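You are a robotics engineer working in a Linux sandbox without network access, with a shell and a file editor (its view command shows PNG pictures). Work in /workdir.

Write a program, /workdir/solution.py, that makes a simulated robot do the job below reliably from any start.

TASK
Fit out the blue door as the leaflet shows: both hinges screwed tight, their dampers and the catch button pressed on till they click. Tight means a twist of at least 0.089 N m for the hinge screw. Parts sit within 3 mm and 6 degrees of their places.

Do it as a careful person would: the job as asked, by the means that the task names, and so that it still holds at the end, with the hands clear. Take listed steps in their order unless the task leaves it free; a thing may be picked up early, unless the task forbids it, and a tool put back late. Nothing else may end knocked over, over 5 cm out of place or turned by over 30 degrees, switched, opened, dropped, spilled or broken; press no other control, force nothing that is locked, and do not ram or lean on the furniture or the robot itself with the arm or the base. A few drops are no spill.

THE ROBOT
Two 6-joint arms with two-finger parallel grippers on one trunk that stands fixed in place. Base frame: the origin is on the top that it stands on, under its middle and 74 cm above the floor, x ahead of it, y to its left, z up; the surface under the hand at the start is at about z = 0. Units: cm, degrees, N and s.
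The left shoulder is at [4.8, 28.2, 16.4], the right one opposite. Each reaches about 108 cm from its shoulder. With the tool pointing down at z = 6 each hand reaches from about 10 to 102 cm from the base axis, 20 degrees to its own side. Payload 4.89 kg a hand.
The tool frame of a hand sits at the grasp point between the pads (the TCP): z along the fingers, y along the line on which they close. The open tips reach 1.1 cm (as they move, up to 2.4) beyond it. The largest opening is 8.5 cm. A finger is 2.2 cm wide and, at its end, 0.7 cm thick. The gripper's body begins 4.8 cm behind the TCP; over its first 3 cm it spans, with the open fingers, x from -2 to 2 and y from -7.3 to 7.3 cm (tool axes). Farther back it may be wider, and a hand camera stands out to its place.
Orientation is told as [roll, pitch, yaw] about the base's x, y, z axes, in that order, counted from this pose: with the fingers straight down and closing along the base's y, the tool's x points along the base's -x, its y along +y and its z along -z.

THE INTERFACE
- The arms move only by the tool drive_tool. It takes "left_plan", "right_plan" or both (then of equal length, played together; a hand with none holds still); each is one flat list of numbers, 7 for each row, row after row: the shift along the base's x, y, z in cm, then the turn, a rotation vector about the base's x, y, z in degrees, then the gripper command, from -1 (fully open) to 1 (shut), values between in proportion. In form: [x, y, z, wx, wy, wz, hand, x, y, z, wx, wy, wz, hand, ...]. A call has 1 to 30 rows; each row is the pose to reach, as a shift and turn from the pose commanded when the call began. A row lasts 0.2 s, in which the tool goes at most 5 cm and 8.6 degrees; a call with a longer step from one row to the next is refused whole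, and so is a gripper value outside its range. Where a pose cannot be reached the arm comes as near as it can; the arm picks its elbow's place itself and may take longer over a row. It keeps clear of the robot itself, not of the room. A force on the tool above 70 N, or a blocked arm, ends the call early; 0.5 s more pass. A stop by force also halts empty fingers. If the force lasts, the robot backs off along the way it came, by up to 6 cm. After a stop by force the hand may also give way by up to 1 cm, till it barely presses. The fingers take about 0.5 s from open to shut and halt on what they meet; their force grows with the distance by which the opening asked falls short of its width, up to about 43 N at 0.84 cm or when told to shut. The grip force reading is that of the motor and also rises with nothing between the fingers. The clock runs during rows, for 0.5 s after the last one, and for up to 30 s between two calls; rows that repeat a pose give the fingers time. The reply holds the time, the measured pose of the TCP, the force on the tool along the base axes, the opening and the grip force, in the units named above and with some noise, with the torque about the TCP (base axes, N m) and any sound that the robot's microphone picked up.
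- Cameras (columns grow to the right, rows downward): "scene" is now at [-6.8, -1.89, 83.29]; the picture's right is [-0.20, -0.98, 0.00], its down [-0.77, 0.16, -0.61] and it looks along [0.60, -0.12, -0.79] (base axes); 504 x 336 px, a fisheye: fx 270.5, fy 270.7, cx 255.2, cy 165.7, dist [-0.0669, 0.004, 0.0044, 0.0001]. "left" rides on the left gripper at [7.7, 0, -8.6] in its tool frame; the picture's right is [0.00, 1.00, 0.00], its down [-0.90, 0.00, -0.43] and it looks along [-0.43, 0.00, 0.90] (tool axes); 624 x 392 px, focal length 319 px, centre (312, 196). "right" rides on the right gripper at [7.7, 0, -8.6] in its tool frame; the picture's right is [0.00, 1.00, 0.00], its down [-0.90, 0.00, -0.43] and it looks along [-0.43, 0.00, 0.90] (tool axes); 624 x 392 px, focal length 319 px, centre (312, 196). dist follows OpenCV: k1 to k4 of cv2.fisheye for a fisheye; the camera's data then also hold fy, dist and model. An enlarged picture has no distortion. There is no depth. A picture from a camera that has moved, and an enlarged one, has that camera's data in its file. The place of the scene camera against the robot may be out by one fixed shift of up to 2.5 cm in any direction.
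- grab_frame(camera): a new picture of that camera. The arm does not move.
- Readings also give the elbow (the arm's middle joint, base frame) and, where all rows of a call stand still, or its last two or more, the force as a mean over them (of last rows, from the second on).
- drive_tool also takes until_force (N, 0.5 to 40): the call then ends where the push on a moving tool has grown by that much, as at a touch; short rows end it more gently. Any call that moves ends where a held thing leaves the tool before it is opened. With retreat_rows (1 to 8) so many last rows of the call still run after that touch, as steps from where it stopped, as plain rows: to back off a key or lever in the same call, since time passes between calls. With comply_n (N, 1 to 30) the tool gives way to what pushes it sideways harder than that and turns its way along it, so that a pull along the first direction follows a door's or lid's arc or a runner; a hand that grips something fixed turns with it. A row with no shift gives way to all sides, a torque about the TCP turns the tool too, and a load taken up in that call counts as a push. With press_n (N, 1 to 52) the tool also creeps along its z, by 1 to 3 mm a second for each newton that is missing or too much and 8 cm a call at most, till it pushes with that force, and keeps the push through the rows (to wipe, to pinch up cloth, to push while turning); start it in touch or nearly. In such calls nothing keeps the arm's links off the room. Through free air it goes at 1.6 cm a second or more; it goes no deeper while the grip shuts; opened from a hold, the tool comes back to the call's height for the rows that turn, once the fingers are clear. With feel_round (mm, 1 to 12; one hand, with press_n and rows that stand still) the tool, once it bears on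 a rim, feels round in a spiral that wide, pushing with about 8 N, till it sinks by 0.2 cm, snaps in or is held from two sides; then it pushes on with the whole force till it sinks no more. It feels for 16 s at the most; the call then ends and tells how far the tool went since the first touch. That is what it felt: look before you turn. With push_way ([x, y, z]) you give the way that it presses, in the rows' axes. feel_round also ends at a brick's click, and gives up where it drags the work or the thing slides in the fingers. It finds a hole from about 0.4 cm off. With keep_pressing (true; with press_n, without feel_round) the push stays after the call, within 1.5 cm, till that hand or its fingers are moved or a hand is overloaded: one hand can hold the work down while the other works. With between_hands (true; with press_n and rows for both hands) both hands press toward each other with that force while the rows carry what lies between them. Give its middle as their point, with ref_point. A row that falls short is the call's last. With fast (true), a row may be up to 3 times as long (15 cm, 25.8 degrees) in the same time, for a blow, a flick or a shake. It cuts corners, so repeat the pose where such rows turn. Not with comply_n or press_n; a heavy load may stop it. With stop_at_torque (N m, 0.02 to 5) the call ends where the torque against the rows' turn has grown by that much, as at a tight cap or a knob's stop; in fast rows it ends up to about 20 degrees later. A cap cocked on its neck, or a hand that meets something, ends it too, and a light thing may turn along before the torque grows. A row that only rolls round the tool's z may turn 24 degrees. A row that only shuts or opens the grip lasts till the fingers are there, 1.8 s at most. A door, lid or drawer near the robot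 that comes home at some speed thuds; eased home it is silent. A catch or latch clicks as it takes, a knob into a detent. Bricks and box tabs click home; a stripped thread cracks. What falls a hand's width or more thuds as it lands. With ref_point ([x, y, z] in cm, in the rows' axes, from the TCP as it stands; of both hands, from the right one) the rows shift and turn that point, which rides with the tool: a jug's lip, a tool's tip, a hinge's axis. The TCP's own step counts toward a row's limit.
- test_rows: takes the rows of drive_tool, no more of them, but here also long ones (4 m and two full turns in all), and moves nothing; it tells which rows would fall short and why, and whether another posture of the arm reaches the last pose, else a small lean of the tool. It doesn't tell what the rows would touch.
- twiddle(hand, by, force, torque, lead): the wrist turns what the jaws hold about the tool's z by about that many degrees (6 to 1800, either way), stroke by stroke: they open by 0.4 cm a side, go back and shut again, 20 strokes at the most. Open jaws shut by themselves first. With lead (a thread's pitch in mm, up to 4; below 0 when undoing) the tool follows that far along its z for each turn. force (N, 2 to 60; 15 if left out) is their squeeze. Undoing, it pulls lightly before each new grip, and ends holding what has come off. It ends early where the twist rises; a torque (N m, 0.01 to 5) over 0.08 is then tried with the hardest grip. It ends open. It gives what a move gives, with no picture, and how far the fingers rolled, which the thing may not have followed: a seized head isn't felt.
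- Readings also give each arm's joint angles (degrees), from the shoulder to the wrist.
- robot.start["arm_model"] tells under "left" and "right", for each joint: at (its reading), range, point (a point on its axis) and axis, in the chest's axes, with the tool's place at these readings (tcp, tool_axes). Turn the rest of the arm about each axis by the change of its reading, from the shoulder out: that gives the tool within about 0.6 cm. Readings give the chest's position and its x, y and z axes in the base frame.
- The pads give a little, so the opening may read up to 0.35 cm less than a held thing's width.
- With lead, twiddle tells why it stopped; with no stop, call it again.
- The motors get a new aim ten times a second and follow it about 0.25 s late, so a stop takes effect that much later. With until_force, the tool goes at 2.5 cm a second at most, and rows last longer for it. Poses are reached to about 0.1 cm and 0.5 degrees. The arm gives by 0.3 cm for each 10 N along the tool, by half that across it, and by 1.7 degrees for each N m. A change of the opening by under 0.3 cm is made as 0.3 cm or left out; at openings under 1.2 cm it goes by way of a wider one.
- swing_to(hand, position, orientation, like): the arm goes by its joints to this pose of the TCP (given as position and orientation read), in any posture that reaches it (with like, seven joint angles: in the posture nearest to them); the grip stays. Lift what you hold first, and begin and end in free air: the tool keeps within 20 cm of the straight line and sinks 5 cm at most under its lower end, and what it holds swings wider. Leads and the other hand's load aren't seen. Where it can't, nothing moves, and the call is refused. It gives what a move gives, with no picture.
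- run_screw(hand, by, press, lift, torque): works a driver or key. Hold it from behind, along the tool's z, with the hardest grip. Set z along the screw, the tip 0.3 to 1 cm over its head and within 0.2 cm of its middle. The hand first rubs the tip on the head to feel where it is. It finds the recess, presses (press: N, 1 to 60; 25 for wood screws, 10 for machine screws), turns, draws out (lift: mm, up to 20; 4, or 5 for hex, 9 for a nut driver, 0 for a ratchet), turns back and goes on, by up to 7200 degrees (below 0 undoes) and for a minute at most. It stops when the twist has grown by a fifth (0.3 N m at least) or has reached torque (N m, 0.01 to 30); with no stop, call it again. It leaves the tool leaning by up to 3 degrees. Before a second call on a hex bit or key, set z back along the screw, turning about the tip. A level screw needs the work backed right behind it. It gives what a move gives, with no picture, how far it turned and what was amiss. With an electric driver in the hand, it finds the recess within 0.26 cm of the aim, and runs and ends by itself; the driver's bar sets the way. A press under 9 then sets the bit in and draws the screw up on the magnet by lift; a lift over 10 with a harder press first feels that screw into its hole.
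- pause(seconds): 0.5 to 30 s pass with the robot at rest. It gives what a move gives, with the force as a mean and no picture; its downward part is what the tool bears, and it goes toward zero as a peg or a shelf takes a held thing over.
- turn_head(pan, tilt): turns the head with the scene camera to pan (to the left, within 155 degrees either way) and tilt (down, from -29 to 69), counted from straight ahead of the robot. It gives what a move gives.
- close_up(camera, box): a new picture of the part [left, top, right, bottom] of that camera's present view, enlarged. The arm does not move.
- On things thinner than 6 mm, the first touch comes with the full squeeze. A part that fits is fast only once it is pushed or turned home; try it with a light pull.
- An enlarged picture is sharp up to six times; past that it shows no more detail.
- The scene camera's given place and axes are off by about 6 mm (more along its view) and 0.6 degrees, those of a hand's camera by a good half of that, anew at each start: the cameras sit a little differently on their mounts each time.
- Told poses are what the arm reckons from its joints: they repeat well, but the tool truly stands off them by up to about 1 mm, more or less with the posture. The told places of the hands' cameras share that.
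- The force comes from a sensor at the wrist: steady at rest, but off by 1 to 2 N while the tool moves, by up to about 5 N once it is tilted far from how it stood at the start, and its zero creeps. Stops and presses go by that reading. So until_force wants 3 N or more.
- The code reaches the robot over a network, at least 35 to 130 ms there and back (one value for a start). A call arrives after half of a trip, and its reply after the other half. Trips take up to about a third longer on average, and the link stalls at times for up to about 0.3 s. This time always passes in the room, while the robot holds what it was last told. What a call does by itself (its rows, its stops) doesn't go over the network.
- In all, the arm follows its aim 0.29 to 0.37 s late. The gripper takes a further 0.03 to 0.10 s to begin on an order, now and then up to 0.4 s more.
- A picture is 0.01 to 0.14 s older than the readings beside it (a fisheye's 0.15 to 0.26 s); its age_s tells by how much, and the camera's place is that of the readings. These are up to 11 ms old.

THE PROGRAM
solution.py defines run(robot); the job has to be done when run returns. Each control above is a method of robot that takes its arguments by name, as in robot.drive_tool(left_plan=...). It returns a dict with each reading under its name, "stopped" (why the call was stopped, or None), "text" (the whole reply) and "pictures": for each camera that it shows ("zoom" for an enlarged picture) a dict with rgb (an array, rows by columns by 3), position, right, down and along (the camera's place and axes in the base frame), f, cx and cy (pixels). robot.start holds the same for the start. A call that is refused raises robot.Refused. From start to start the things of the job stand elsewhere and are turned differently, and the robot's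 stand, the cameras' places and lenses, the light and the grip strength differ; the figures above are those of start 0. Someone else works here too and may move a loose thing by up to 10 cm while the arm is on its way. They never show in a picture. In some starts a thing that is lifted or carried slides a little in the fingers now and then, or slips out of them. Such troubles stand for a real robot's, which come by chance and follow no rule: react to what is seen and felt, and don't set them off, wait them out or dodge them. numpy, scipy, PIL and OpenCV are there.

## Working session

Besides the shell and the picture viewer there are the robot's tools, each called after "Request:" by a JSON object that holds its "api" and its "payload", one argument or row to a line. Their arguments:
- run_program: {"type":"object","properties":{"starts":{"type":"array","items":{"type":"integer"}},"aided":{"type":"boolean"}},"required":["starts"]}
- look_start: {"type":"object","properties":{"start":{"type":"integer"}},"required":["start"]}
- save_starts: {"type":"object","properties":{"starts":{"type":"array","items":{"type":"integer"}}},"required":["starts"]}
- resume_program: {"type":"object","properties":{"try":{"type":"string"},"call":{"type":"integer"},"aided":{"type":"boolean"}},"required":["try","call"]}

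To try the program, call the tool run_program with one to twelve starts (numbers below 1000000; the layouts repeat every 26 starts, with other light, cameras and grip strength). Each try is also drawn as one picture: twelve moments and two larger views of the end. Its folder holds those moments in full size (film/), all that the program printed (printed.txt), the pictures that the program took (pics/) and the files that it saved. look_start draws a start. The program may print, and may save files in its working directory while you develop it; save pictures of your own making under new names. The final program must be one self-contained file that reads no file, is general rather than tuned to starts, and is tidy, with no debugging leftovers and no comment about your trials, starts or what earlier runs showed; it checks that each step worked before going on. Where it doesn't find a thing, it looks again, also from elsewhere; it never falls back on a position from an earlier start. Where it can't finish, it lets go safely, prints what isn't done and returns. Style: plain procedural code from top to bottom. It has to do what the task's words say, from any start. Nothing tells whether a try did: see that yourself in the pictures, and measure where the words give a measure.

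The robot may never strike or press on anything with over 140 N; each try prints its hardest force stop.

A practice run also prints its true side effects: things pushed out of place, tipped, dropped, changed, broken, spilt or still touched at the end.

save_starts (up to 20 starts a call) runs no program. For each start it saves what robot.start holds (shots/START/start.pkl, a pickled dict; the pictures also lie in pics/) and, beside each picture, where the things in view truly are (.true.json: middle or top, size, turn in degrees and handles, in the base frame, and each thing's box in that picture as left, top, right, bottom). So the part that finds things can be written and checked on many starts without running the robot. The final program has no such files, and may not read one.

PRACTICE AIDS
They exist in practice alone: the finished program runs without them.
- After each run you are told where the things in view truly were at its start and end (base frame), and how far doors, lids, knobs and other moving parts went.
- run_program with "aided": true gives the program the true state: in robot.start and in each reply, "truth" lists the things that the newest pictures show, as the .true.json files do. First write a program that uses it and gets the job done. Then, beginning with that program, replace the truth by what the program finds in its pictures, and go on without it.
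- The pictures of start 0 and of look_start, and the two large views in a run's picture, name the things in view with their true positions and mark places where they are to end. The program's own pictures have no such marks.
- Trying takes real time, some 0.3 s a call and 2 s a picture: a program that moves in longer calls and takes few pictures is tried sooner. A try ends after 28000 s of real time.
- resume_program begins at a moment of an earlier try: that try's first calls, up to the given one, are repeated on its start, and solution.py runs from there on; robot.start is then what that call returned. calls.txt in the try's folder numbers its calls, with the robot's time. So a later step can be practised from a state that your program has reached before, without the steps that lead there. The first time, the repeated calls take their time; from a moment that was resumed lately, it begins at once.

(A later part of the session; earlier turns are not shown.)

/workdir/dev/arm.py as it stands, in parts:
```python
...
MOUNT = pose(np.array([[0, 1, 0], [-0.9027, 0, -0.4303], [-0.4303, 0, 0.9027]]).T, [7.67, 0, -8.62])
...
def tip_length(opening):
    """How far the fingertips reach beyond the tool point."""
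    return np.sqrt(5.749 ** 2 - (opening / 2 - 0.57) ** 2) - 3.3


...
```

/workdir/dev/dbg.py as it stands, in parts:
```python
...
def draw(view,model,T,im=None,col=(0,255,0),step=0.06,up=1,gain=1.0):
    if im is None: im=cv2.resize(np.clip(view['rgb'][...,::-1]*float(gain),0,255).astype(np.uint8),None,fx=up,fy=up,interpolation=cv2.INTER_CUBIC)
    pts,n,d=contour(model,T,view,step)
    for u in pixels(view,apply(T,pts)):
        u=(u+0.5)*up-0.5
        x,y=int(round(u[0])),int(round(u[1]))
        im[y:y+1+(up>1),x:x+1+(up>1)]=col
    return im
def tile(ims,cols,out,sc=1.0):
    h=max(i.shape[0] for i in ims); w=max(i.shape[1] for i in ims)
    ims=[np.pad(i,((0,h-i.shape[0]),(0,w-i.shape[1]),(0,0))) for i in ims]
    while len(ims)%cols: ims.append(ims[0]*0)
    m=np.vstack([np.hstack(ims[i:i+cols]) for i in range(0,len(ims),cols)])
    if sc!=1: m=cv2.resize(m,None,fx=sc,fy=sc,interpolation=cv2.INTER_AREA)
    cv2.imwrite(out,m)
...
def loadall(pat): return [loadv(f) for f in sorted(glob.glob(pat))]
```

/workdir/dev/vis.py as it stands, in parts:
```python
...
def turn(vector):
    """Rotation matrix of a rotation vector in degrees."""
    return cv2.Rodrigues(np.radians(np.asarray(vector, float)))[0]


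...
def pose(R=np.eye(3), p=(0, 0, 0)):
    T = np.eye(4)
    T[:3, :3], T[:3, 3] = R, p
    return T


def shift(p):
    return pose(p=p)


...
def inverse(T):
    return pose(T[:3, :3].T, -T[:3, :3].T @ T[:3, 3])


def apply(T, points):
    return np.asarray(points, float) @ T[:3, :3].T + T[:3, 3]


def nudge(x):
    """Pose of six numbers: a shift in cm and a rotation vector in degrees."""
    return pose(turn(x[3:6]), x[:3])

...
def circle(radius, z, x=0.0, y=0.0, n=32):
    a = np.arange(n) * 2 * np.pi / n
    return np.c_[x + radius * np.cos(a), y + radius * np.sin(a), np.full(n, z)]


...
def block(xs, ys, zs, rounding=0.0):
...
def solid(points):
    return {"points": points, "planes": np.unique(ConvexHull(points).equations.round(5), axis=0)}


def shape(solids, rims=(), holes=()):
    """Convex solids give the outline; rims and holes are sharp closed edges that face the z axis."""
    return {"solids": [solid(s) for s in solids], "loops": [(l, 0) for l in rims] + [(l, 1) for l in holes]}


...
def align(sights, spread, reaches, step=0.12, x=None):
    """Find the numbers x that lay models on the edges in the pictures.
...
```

Request:
{"api": "run_program", "payload": {
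  "starts": [0,3,8],
  "aided": true
}}

```text
start 0: the program ran to its end; ended at 144 s after 98 calls; force stops 0; side effects: none; picture: runs/010_start0/film.png
truly, at the start (base frame, cm): top-box door middle [36.0, 0.0, 0.9], turned -90.0 degrees; concealed hinge middle [38.5, 40.8, 1.7], turned -39.0 degrees; concealed hinge middle [31.6, 23.2, 1.9], turned -20.0 degrees; hinge screw middle [43.1, -17.2, 0.4], turned 114.0 degrees; hinge screw middle [53.5, -16.6, 0.4], turned 103.0 degrees; hinge screw middle [48.1, -40.2, 1.2], turned -12.0 degrees; soft-close damper middle [50.0, 33.4, 1.4], turned 24.0 degrees; soft-close damper middle [43.4, 26.8, 1.9], turned 38.0 degrees; hinge leaflet middle [63.6, 40.4, 13.3], turned -89.0 degrees; screw parts board middle [36.4, -33.7, 1.0], turned -79.0 degrees; hinge parts board middle [36.0, 29.5, 1.1], turned -90.0 degrees; stubby screwdriver middle [30.8, -36.3, 2.6], turned -79.0 degrees
truly, at the end (base frame, cm): top-box door middle [36.0, 0.0, 0.9], turned -90.0 degrees; concealed hinge middle [38.5, 40.8, 1.7], turned -39.0 degrees; concealed hinge middle [31.6, 23.2, 1.9], turned -20.0 degrees; hinge screw middle [38.1, -17.0, 0.4], turned 42.0 degrees; hinge screw middle [43.1, -17.2, 0.4], turned 114.0 degrees; hinge screw middle [53.5, -16.6, 0.4], turned 103.0 degrees; hinge screw middle [48.1, -40.2, 1.2], turned -12.0 degrees; soft-close damper middle [50.0, 33.4, 1.4], turned 24.0 degrees; soft-close damper middle [43.4, 26.8, 1.9], turned 38.0 degrees; catch button middle [40.3, -26.1, 1.9], turned 87.0 degrees; stubby screwdriver middle [30.8, -36.3, 2.6], turned -79.0 degrees; screw parts board middle [36.4, -33.7, 1.0], turned -79.0 degrees; hinge parts board middle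 [36.0, 29.5, 1.1], turned -90.0 degrees; hinge leaflet middle [63.6, 40.4, 13.3], turned -89.0 degrees
5, 1.1], 'size': [22.0, 27.0, 2.1], 'yaw': -90.0, 'tilt': 0, 'foot_top_z': [0.0, 2.1]}, {'name': 'screw parts board', 'centre': [36.4, -33.7, 1.0], 'size': [22.0, 27.0, 2.0], 'yaw': -79.0, 'tilt': 0, 'foot_top_z': [0.0, 2.0]}, {'name': 'stubby screwdriver', 'centre': [30.8, -36.3, 2.6], 'size': [9.5, 3.6, 3.3], 'yaw': -79.0, 'tilt': 0, 'foot_top_z': [0.9, 4.2], 'handles': [[30.3, -33.8, 2.5]]}, {'name': 'hinge leaflet', 'centre': [63.6, 40.4, 13.3], 'size': [42.0, 19.3, 26.5], 'yaw': -89.0, 'tilt': 0, 'foot_top_z': [0.0, 26.5]}]}
right [23.6, -17, 3] 0 [ 28.979 -28.904   0.    132.871 103.971  89.983  28.972] {'stopped': None, 'text': 'every row is in reach', 'every row is in reach': '', 'truth': [{'name': 'top-box door', 'centre': [36.0, 0.0, 0.9], 'size': [29.8, 24.0, 1.8], 'yaw': -90.0, 'tilt': 0, 'foot_top_z': [0.0, 1.8]}, {'name': 'concealed hinge', 'centre': [38.5, 40.8, 1.7], 'size': [7.1, 8.9, 2.8], 'yaw': -39.0, 'tilt': 27, 'foot_top_z': [-1.6, 5.0]}, {'name': 'concealed hinge', 'centre': [31.6, 23.2, 1.9], 'size': [7.1, 8.9, 2.8], 'yaw': -20.0, 'tilt': 18, 'foot_top_z': [-1.0, 4.8]}, {'name': 'hinge screw', 'centre': [43.1, -17.2, 0.4], 'size': [0.9, 0.9, 1.7], 'yaw': 114.0, 'tilt': 78, 'foot_top_z': [-0.3, 1.0]}, {'name': 'hinge screw', 'centre': [53.5, -16.6, 0.4], 'size': [0.9, 0.9, 1.7], 'yaw': 103.0, 'tilt': 78, 'foot_top_z': [-0.3, 1.0]}, {'name': 'hinge screw', 'centre': [48.1, -40.2, 1.2], 'size': [0.9, 0.9, 1.7], 'yaw': -12.0, 'tilt': 79, 'foot_top_z': [0.5, 2.0]}, {'name': 'soft-close damper', 'centre': [50.0, 33.4, 1.4], 'size': [2.3, 3.9, 1.9], 'yaw': 24.0, 'tilt': 26, 'foot_top_z': [0.0, 2.7]}, {'name': 'soft-close damper', 'centre': [43.4, 26.8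, 1.9], 'size': [2.3, 3.9, 1.9], 'yaw': 38.0, 'tilt': 0, 'foot_top_z': [0.9, 2.8]}, {'name': 'hinge parts board', 'centre': [36.0, 29.5, 1.1], 'size': [22.0, 27.0, 2.1], 'yaw': -90.0, 'tilt': 0, 'foot_top_z': [0.0, 2.1]}, {'name': 'screw parts board', 'centre': [36.4, -33.7, 1.0], 'size': [22.0, 27.0, 2.0], 'yaw': -79.0, 'tilt': 0, 'foot_top_z': [0.0, 2.0]}, {'name': 'stubby screwdriver', 'centre': [30.8, -36.3, 2.6], 'size': [9.5, 3.6, 3.3], 'yaw': -79.0, 'tilt': 0, 'foot_top_z': [0.9, 4.2], 'handles': [[30.3, -33.8, 2.5]]}, {'name': 'hinge leaflet', 'centre': [63.6, 40.4, 13.3], 'size': [42.0, 19.3, 26.5], 'yaw': -89.0, 'tilt': 0, 'foot_top_z': [0.0, 26.5]}]}
fail left 8.5 t=116 p=[40.23, -0.0, 29.49] o=[-0.2, 14.8, 0.3] F=[-0.9, 0.17, -0.22] T=[0.06, -0.05, -0.04] w=8.52 g=0.0 stop=None []

start 3: the program ran to its end; ended at 144 s after 98 calls; force stops 0; side effects: none; picture: runs/010_start3/film.png
truly, at the start (base frame, cm): top-box door middle [31.0, 0.0, 0.9], turned -90.0 degrees; concealed hinge middle [38.2, 43.4, 1.2], turned 46.0 degrees; concealed hinge middle [25.5, 21.9, 2.2], turned 74.0 degrees; soft-close damper middle [34.6, 30.3, 1.9], turned -142.0 degrees; soft-close damper middle [36.0, 17.4, 1.4], turned 90.0 degrees; hinge leaflet middle [56.1, 38.5, 13.3], turned -91.0 degrees; screw parts board middle [31.0, -29.5, 1.0], turned -90.0 degrees; hinge parts board middle [31.0, 29.5, 1.1], turned -90.0 degrees; stubby screwdriver middle [25.0, -31.0, 2.6], turned -90.0 degrees
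truly, at the end (base frame, cm): top-box door middle [31.0, 0.0, 0.9], turned -90.0 degrees; concealed hinge middle [38.2, 43.4, 1.2], turned 46.0 degrees; concealed hinge middle [25.5, 21.9, 2.2], turned 74.0 degrees; hinge screw middle [25.6, -22.0, 1.2], turned 54.0 degrees; hinge screw middle [27.5, -17.5, 0.3], turned -161.0 degrees; hinge screw middle [33.8, -33.7, 1.2], turned -112.0 degrees; hinge screw middle [43.5, -37.0, 1.2], turned -17.0 degrees; soft-close damper middle [34.6, 30.3, 1.9], turned -142.0 degrees; soft-close damper middle [36.0, 17.4, 1.4], turned 90.0 degrees; catch button middle [32.3, -22.1, 1.9], turned -78.0 degrees; hinge leaflet middle [56.1, 38.5, 13.3], turned -91.0 degrees; stubby screwdriver middle [25.0, -31.0, 2.6], turned -90.0 degrees; screw parts board middle [31.0, -29.5, 1.0], turned -90.0 degrees; hinge parts board middle [31.0, 29.5, 1.1], turned -90.0 degrees
, 'size': [7.1, 8.9, 2.8], 'yaw': 74.0, 'tilt': 7, 'foot_top_z': [0.1, 4.2]}, {'name': 'soft-close damper', 'centre': [34.6, 30.3, 1.9], 'size': [2.3, 3.9, 1.9], 'yaw': -142.0, 'tilt': 0, 'foot_top_z': [0.9, 2.8]}, {'name': 'soft-close damper', 'centre': [36.0, 17.4, 1.4], 'size': [2.3, 3.9, 1.9], 'yaw': 90.0, 'tilt': 26, 'foot_top_z': [0.0, 2.7]}, {'name': 'hinge leaflet', 'centre': [56.1, 38.5, 13.3], 'size': [42.0, 19.3, 26.5], 'yaw': -91.0, 'tilt': 0, 'foot_top_z': [0.0, 26.5]}, {'name': 'hinge parts board', 'centre': [31.0, 29.5, 1.1], 'size': [22.0, 27.0, 2.1], 'yaw': -90.0, 'tilt': 0, 'foot_top_z': [0.0, 2.1]}, {'name': 'screw parts board', 'centre': [31.0, -29.5, 1.0], 'size': [22.0, 27.0, 2.0], 'yaw': -90.0, 'tilt': 0, 'foot_top_z': [0.0, 2.0]}, {'name': 'stubby screwdriver', 'centre': [25.0, -31.0, 2.6], 'size': [9.5, 3.6, 3.3], 'yaw': -90.0, 'tilt': 0, 'foot_top_z':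 [0.9, 4.2], 'handles': [[25.0, -28.4, 2.5]]}]}
right [23.6, -17, 3] 0 [ 28.964 -28.877   0.    132.864 104.004  89.981  28.956] {'stopped': None, 'text': 'every row is in reach', 'every row is in reach': '', 'truth': [{'name': 'top-box door', 'centre': [31.0, 0.0, 0.9], 'size': [29.8, 24.0, 1.8], 'yaw': -90.0, 'tilt': 0, 'foot_top_z': [0.0, 1.8]}, {'name': 'concealed hinge', 'centre': [38.2, 43.4, 1.2], 'size': [7.1, 8.9, 2.8], 'yaw': 46.0, 'tilt': 24, 'foot_top_z': [-2.5, 4.8]}, {'name': 'concealed hinge', 'centre': [25.5, 21.9, 2.2], 'size': [7.1, 8.9, 2.8], 'yaw': 74.0, 'tilt': 7, 'foot_top_z': [0.1, 4.2]}, {'name': 'soft-close damper', 'centre': [34.6, 30.3, 1.9], 'size': [2.3, 3.9, 1.9], 'yaw': -142.0, 'tilt': 0, 'foot_top_z': [0.9, 2.8]}, {'name': 'soft-close damper', 'centre': [36.0, 17.4, 1.4], 'size': [2.3, 3.9, 1.9], 'yaw': 90.0, 'tilt': 26, 'foot_top_z': [0.0, 2.7]}, {'name': 'hinge leaflet', 'centre': [56.1, 38.5, 13.3], 'size': [42.0, 19.3, 26.5], 'yaw': -91.0, 'tilt': 0, 'foot_top_z': [0.0, 26.5]}, {'name': 'hinge parts board', 'centre': [31.0, 29.5, 1.1], 'size': [22.0, 27.0, 2.1], 'yaw': -90.0, 'tilt': 0, 'foot_top_z': [0.0, 2.1]}, {'name': 'screw parts board', 'centre': [31.0, -29.5, 1.0], 'size': [22.0, 27.0, 2.0], 'yaw': -90.0, 'tilt': 0, 'foot_top_z': [0.0, 2.0]}, {'name': 'stubby screwdriver', 'centre': [25.0, -31.0, 2.6], 'size': [9.5, 3.6, 3.3], 'yaw': -90.0, 'tilt': 0, 'foot_top_z': [0.9, 4.2], 'handles': [[25.0, -28.4, 2.5]]}]}
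fail left 8.5 t=116 p=[35.22, 0.03, 29.48] o=[-0.1, 15.1, 0.3] F=[-0.19, 0.13, -0.09] T=[0.08, 0.1, -0.01] w=8.51 g=0.0 stop=None []

start 8: the program ran to its end; ended at 146 s after 98 calls; force stops 0; side effects: none; picture: runs/010_start8/film.png
truly, at the start (base frame, cm): top-box door middle [36.0, 0.0, 0.9], turned -90.0 degrees; concealed hinge middle [19.4, 35.2, 1.2], turned 112.0 degrees; concealed hinge middle [30.5, 22.0, 1.9], turned 126.0 degrees; soft-close damper middle [48.9, 18.1, 1.4], turned -77.0 degrees; soft-close damper middle [41.7, 19.6, 1.9], turned -65.0 degrees; hinge parts board middle [35.8, 29.7, 1.1], turned -93.0 degrees; hinge leaflet middle [63.1, 43.7, 13.3], turned -90.0 degrees; screw parts board middle [36.0, -29.5, 1.0], turned -90.0 degrees
truly, at the end (base frame, cm): top-box door middle [36.0, 0.0, 0.9], turned -90.0 degrees; concealed hinge middle [19.4, 35.2, 1.2], turned 112.0 degrees; concealed hinge middle [30.5, 22.0, 1.9], turned 126.0 degrees; hinge screw middle [35.2, -23.7, 1.2], turned 58.0 degrees; hinge screw middle [37.4, -27.7, 1.2], turned 64.0 degrees; hinge screw middle [47.7, -33.9, 1.2], turned 7.0 degrees; hinge screw middle [38.4, -37.8, 1.2], turned -4.0 degrees; soft-close damper middle [48.9, 18.1, 1.4], turned -77.0 degrees; soft-close damper middle [41.7, 19.6, 1.9], turned -65.0 degrees; catch button middle [42.2, -22.9, 1.9], turned 93.0 degrees; stubby screwdriver middle [30.0, -31.0, 2.6], turned -90.0 degrees; hinge parts board middle [35.8, 29.7, 1.1], turned -93.0 degrees; screw parts board middle [36.0, -29.5, 1.0], turned -90.0 degrees; hinge leaflet middle [63.1, 43.7, 13.3], turned -90.0 degrees
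 [7.1, 8.9, 2.8], 'yaw': 126.0, 'tilt': 18, 'foot_top_z': [-1.0, 4.9]}, {'name': 'soft-close damper', 'centre': [48.9, 18.1, 1.4], 'size': [2.3, 3.9, 1.9], 'yaw': -77.0, 'tilt': 26, 'foot_top_z': [0.0, 2.7]}, {'name': 'soft-close damper', 'centre': [41.7, 19.6, 1.9], 'size': [2.3, 3.9, 1.9], 'yaw': -65.0, 'tilt': 0, 'foot_top_z': [0.9, 2.8]}, {'name': 'hinge parts board', 'centre': [35.8, 29.7, 1.1], 'size': [22.0, 27.0, 2.1], 'yaw': -93.0, 'tilt': 0, 'foot_top_z': [0.0, 2.1]}, {'name': 'screw parts board', 'centre': [36.0, -29.5, 1.0], 'size': [22.0, 27.0, 2.0], 'yaw': -90.0, 'tilt': 0, 'foot_top_z': [0.0, 2.0]}, {'name': 'stubby screwdriver', 'centre': [30.0, -31.0, 2.6], 'size': [9.5, 3.6, 3.3], 'yaw': -90.0, 'tilt': 0, 'foot_top_z': [0.9, 4.2], 'handles': [[30.0, -28.4, 2.5]]}, {'name': 'hinge leaflet', 'centre': [63.1, 43.7, 13.3], 'size': [42.0, 19.3, 26.5], 'yaw': -90.0, 'tilt': 0, 'foot_top_z': [0.0, 26.5]}]}
right [23.6, -17, 3] 0 [ 28.973 -28.874   0.    132.859 103.989  89.986  28.959] {'stopped': None, 'text': 'every row is in reach', 'every row is in reach': '', 'truth': [{'name': 'top-box door', 'centre': [36.0, 0.0, 0.9], 'size': [29.8, 24.0, 1.8], 'yaw': -90.0, 'tilt': 0, 'foot_top_z': [0.0, 1.8]}, {'name': 'concealed hinge', 'centre': [19.4, 35.2, 1.2], 'size': [7.1, 8.9, 2.8], 'yaw': 112.0, 'tilt': 22, 'foot_top_z': [-2.2, 4.6]}, {'name': 'concealed hinge', 'centre': [30.5, 22.0, 1.9], 'size': [7.1, 8.9, 2.8], 'yaw': 126.0, 'tilt': 18, 'foot_top_z': [-1.0, 4.9]}, {'name': 'soft-close damper', 'centre': [48.9, 18.1, 1.4], 'size': [2.3, 3.9, 1.9], 'yaw': -77.0, 'tilt': 26, 'foot_top_z': [0.0, 2.7]}, {'name': 'soft-close damper', 'centre': [41.7, 19.6, 1.9], 'size': [2.3, 3.9, 1.9], 'yaw': -65.0, 'tilt': 0, 'foot_top_z': [0.9, 2.8]}, {'name': 'hinge parts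 board', 'centre': [35.8, 29.7, 1.1], 'size': [22.0, 27.0, 2.1], 'yaw': -93.0, 'tilt': 0, 'foot_top_z': [0.0, 2.1]}, {'name': 'screw parts board', 'centre': [36.0, -29.5, 1.0], 'size': [22.0, 27.0, 2.0], 'yaw': -90.0, 'tilt': 0, 'foot_top_z': [0.0, 2.0]}, {'name': 'stubby screwdriver', 'centre': [30.0, -31.0, 2.6], 'size': [9.5, 3.6, 3.3], 'yaw': -90.0, 'tilt': 0, 'foot_top_z': [0.9, 4.2], 'handles': [[30.0, -28.4, 2.5]]}, {'name': 'hinge leaflet', 'centre': [63.1, 43.7, 13.3], 'size': [42.0, 19.3, 26.5], 'yaw': -90.0, 'tilt': 0, 'foot_top_z': [0.0, 26.5]}]}
fail left 8.5 t=118 p=[40.18, -0.01, 29.44] o=[0.2, 14.9, 0.0] F=[-1.19, 0.48, 0.97] T=[-0.04, -0.15, -0.01] w=8.51 g=0.1 stop=None []
```

```bash
cd /workdir; sed "s/, 'truth'.*//" runs/010_start0/printed.txt | sed "s/\\\\n/ | /g" | cut -c1-520
```

```text
left [19.4, 35.2, 3] 0 [-35.852 -70.162   0.    140.186  70.03   90.056 -35.848] {'stopped': None, 'text': "left hand would fall short: row 1, 2 (row 1: the arm would meet the robot's body; short by 2.4 cm and 0.0 degrees; no clear posture reaches the last pose from here; it does with the tool turned by [21.0, 21.0, 0.0] degrees about the base axes)", 'left hand would fall short': "row 1, 2 (row 1: the arm would meet the robot's body; short by 2.4 cm and 0.0 degrees; no clear posture reaches the last pose from here
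left [19.4, 35.2, 3] 90 [-36.073 -70.247   0.    140.174  69.927  90.022  53.926] {'stopped': None, 'text': "left hand would fall short: row 1, 2 (row 1: the arm would meet the robot's body; short by 3.4 cm and 14.0 degrees; no clear posture reaches the last pose from here; it does with the tool turned by [0.0, 30.0, 0.0] degrees about the base axes)", 'left hand would fall short': "row 1, 2 (row 1: the arm would meet the robot's body; short by 3.4 cm and 14.0 degrees; no clear posture reaches the last pose from he
left [19.4, 35.2, 3] 170 [-35.768 -70.133   0.    140.194  70.057  90.049 134.233] {'stopped': None, 'text': "left hand would fall short: row 1, 2 (row 1: the arm would meet the robot's body; short by 3.9 cm and 31.0 degrees; no clear posture reaches the last pose from here; it does with the tool turned by [30.0, -5.0, 0.0] degrees about the base axes)", 'left hand would fall short': "row 1, 2 (row 1: the arm would meet the robot's body; short by 3.9 cm and 31.0 degrees; no clear posture reaches the last pose from 
left [19.4, 29.6, 3] 0 [ -4.474 -58.929   0.    140.323  81.392  90.006  -4.48 ] {'stopped': None, 'text': "left hand would fall short: row 2 (row 2: the arm would meet the robot's body; short by 12.6 cm and 0.0 degrees; no clear posture reaches the last pose from here; it does with the tool turned by [0.0, 30.0, 0.0] degrees about the base axes)", 'left hand would fall short': "row 2 (row 2: the arm would meet the robot's body; short by 12.6 cm and 0.0 degrees; no clear posture reaches the last pose from here; it 
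left [22.2, 50.3, 3] 0 [-74.539 -59.007   0.    140.307  81.3    89.996 -74.543] {'stopped': None, 'text': "left hand would fall short: row 1, 2 (row 1: the arm would meet the robot's body; short by 6.4 cm and 0.0 degrees; no clear posture reaches the last pose from here; it does with the tool turned by [-11.0, 11.0, 0.0] degrees about the base axes)", 'left hand would fall short': "row 1, 2 (row 1: the arm would meet the robot's body; short by 6.4 cm and 0.0 degrees; no clear posture reaches the last pose from her
left [22.2, 50.3, 3] 150 [-74.548 -59.021   0.    140.303  81.282  89.999  75.447] {'stopped': None, 'text': "left hand would fall short: row 1, 2 (row 1: the arm would meet the robot's body; short by 6.3 cm and 35.0 degrees; no clear posture reaches the last pose from here; it does with the tool turned by [-13.0, 7.0, 0.0] degrees about the base axes)", 'left hand would fall short': "row 1, 2 (row 1: the arm would meet the robot's body; short by 6.3 cm and 35.0 degrees; no clear posture reaches the last pose from 
left [24, 43, 3] 0 [-51.179 -59.537   0.    140.331  80.793  90.006 -51.182] {'stopped': None, 'text': "left hand would fall short: row 1, 2 (row 1: the arm would meet the robot's body; short by 3.4 cm and 0.0 degrees; no clear posture reaches the last pose from here; it does with the tool turned by [-11.0, 11.0, 0.0] degrees about the base axes)", 'left hand would fall short': "row 1, 2 (row 1: the arm would meet the robot's body; short by 3.4 cm and 0.0 degrees; no clear posture reaches the last pose from here; i
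left [46, -8, 4] 0 [ 39.245  20.954   0.     86.676 107.641  90.002  39.244] {'stopped': None, 'text': 'every row is in reach', 'every row is in reach': ''
right [19.4, 35.2, 3] 0 [70.299 41.466  0.    54.466 95.956 89.998 70.299] {'stopped': None, 'text': 'right hand would fall short: row 2 (row 2: the arm would meet the other arm; short by 12.5 cm and 0.0 degrees; no clear posture reaches the last pose from here; it does with the tool turned by [0.0, 30.0, 0.0] degrees about the base axes)', 'right hand would fall short': 'row 2 (row 2: the arm would meet the other arm; short by 12.5 cm and 0.0 degrees; no clear posture reaches the last pose from here; it does with 
right [25, -36, 4] 0 [-24.738 -53.937   0.    139.861  85.924  90.004 -24.739] {'stopped': None, 'text': "right hand would fall short: row 2 (row 2: the arm would meet the robot's body; short by 9.1 cm and 0.0 degrees; no clear posture reaches the last pose from here; it does with the tool turned by [-11.0, 11.0, 0.0] degrees about the base axes)", 'right hand would fall short': "row 2 (row 2: the arm would meet the robot's body; short by 9.1 cm and 0.0 degrees; no clear posture reaches the last pose from here; it 
right [25, -36, 4] 90 [ -24.744  -53.919    0.     139.859   85.939   90.005 -114.744] {'stopped': None, 'text': "right hand would fall short: row 2 (row 2: the arm would meet the robot's body; short by 12.5 cm and 0.0 degrees; no clear posture reaches the last pose from here; it does with the tool turned by [-11.0, -11.0, 0.0] degrees about the base axes)", 'right hand would fall short': "row 2 (row 2: the arm would meet the robot's body; short by 12.5 cm and 0.0 degrees; no clear posture reaches the last pose fro
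right [24, -33, 4] 90 [ -15.014  -53.238    0.     139.828   86.589   90.034 -105.002] {'stopped': None, 'text': "right hand would fall short: row 2 (row 2: the arm would meet the robot's body; short by 12.9 cm and 0.0 degrees; no clear posture reaches the last pose from here; it does with the tool turned by [-11.0, -11.0, 0.0] degrees about the base axes)", 'right hand would fall short': "row 2 (row 2: the arm would meet the robot's body; short by 12.9 cm and 0.0 degrees; no clear posture reaches the last pose fro
right [25, -36, 4] -90 [-24.601 -53.896   0.    139.871  85.973  90.019  65.401] {'stopped': None, 'text': "right hand would fall short: row 2 (row 2: the arm would meet the robot's body; short by 12.5 cm and 0.0 degrees; no clear posture reaches the last pose from here; it does with the tool turned by [0.0, 15.0, 0.0] degrees about the base axes)", 'right hand would fall short': "row 2 (row 2: the arm would meet the robot's body; short by 12.5 cm and 0.0 degrees; no clear posture reaches the last pose from here; i
right [23.6, -17, 3] 0 [ 28.979 -28.904   0.    132.871 103.971  89.983  28.972] {'stopped': None, 'text': 'every row is in reach', 'every row is in reach': ''
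fail left 8.5 t=116 p=[40.23, -0.0, 29.49] o=[-0.2, 14.8, 0.3] F=[-0.9, 0.17, -0.22] T=[0.06, -0.05, -0.04] w=8.52 g=0.0 stop=None []
```

```bash
cd /workdir/dev; cat > calib4.py <<'EOF'
from dbg import *
exec(open('arm.py').read())
def doormodel(cup=1.755,pil=0.21,ch=0.09,sp=2.6,off=0.55):
    m=shape([block((-12,12),(-14.9,14.9),(-1.8,0))],holes=[circle(cup,-ch,9.75,y) for y in(-8.5,8.5)]+[circle(pil,-ch,9.75-off,y+d) for y in(-8.5,8.5) for d in(-sp,sp)])
    m['sunk']=0.2
    return m
M=doormodel()
def pad(sg,r=0.5,th=0.735,hw=1.1):
    a=np.radians(np.arange(0,91,15))
    o=np.vstack([np.c_[s*(hw-r+r*np.cos(a)),-r+r*np.sin(a)] for s in(-1,1)]+[[[-hw,-3.4],[hw,-3.4]]])
    m=shape([np.vstack([np.c_[o[:,0],np.full(len(o),y*sg),o[:,1]] for y in (0,th)])])
    return m
if __name__=='__main__':
 PAD={s:pad(s) for s in(-1,1)}
 ims=[];cals={}
 for s,D,yaw in ((0,[36,0],-90),(3,[31,0],-90),(8,[36,0],-90)):
  T0=pose(turn([0,0,yaw+90]),D+[1.8])
  for h in ('right','left'):
    vs=loadall(f'../runs/010_start{s}/v*_{h}cal.pkl')
    if h=='left': vs.pop(9)
    place=lambda x,v: inverse(v['tool']@MOUNT@nudge(x[6:12]))@T0@nudge(x[:6])
    sp=[.3,.3,.03,.01,.01,1,.5,.5,.5,.5,.5,.5]
    x,sh=align([(M,v,place) for v in vs],sp,[1.0,.7,.5,.3,.2,.12,.08,.08,.08],step=0.05)
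    print(s,h,x,sh); cals[s,h]=x
    out=[]
    for v in vs:
        y,sh=align([(M,v,lambda y,v:place(x,v)@shift([y[0],y[1],0]))],[.3,.3],[.12,.06,.04],step=0.05); out.append(y*10)
    print(np.array(out).T.round(2))
    fv=list(zip(loadall(f'../runs/010_start{s}/v*_{h}fing.pkl'),([-1],[1],[-1,1],[-1,1])))
    for v,_ in fv:
        b=apply(inverse(MOUNT@nudge(x[6:12])),block((-3,3),(-8,8),(-6,tip_length(v['opening'])-2.8))); v['screens']=[solid(b)['planes']]
    def fplace(sg):
        return lambda z,v: inverse(MOUNT@nudge(x[6:12]))@shift([z[0],z[1]+sg*(v['opening']/2+z[3]),tip_length(v['opening'])+z[2]])
    y2,sh=align([(PAD[sg],v,fplace(sg)) for v,sgs in fv for sg in sgs],[.3,.3,.3,.05],[.3,.2,.12,.08,.05,.05],step=0.05)
    print('   finger offset under door cal',y2,sh)
    if s==0 and h=='right':
        for v,sgs in fv:
            im=None
            for sg in sgs: im=draw(v,PAD[sg],fplace(sg)(y2,v),im,gain=1.5)
            ims.append(im)
 pickle.dump(cals,open('cals.pkl','wb'))
 tile(ims,2,'/tmp/a.png')
EOF
time python3 calib4.py
```

```text
0 right [-0.001 -0.002  0.06  -0.01  -0.008  0.013  0.152  0.417 -0.259  0.303  0.305  0.288] 0.6608641967642281
[[-0.14 -0.05  0.19 -0.03  0.17 -0.06 -0.01  0.09  0.03  0.1  -0.13  0.36  0.14]
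 [-0.01 -0.03 -0.08 -0.04 -0.34  0.01  0.01  0.16 -0.02 -0.1   0.06  0.02 -0.02]]
   finger offset under door cal [0. 0. 0. 0.] 0.0
0 left [-0.043  0.039 -0.01  -0.006 -0.009  0.048 -0.108  0.203  0.247  0.047  0.055  0.412] 0.6263938312174686
[[-0.01  0.13  0.05 -0.16  0.14 -0.08 -0.05 -0.2  -0.02  0.17  0.36 -0.12]
 [-0.16 -0.22  0.33 -0.    0.02 -0.07 -0.14 -0.04 -0.02 -0.03 -0.17 -0.04]]
   finger offset under door cal [0. 0. 0. 0.] 0.0
3 right [-0.018  0.026  0.036 -0.007 -0.014  0.064 -0.095 -0.479 -0.631  0.183 -0.141  0.422] 0.5284009497589685
[[ 0.02 -0.15  0.04  0.21 -0.02  0.05 -0.06 -0.46  0.1   0.02 -0.14  0.11  0.01]
 [-0.11  0.02  0.   -0.03 -0.04 -0.31  0.12  0.11 -0.02  0.06 -0.19 -0.15 -0.17]]
   finger offset under door cal [0. 0. 0. 0.] 0.0
3 left [-0.006 -0.014  0.04  -0.008 -0.011  0.003 -0.316  0.013 -0.913 -0.024  0.172  0.023] 0.6126544916975728
[[-0.05 -0.01  0.03  0.05  0.    0.06 -0.11 -0.16  0.01  0.04  0.28  0.16]
 [ 0.01 -0.13  0.01 -0.22  0.01  0.32 -0.2   0.08 -0.03 -0.25  0.08 -0.33]]
   finger offset under door cal [0. 0. 0. 0.] 0.0
8 right [-0.012 -0.02   0.017 -0.013 -0.011 -0.044  0.214  0.116  0.096 -0.14  -0.2    0.147] 0.5813401154029114
[[-0.03  0.03  0.08 -0.04  0.07 -0.12 -0.07 -0.1   0.04  0.26 -0.03  0.27  0.16]
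 [-0.1   0.01  0.17 -0.04 -0.17 -0.15 -0.17  0.09 -0.03 -0.01  0.1   0.16 -0.09]]
   finger offset under door cal [0. 0. 0. 0.] 0.0
8 left [ 0.009 -0.001  0.035 -0.009 -0.015 -0.066 -0.101 -0.08  -0.227 -0.473  0.092 -0.088] 0.6245645240587369
[[-0.06 -0.03 -0.03  0.15 -0.    0.04  0.03 -0.33  0.03  0.01  0.07  0.16]
 [ 0.17 -0.11  0.1  -0.   -0.25 -0.03 -0.21 -0.01 -0.04  0.15 -0.24 -0.  ]]
   finger offset under door cal [0. 0. 0. 0.] 0.0
real	0m23.378s
user	0m26.711s
sys	0m4.691s
```

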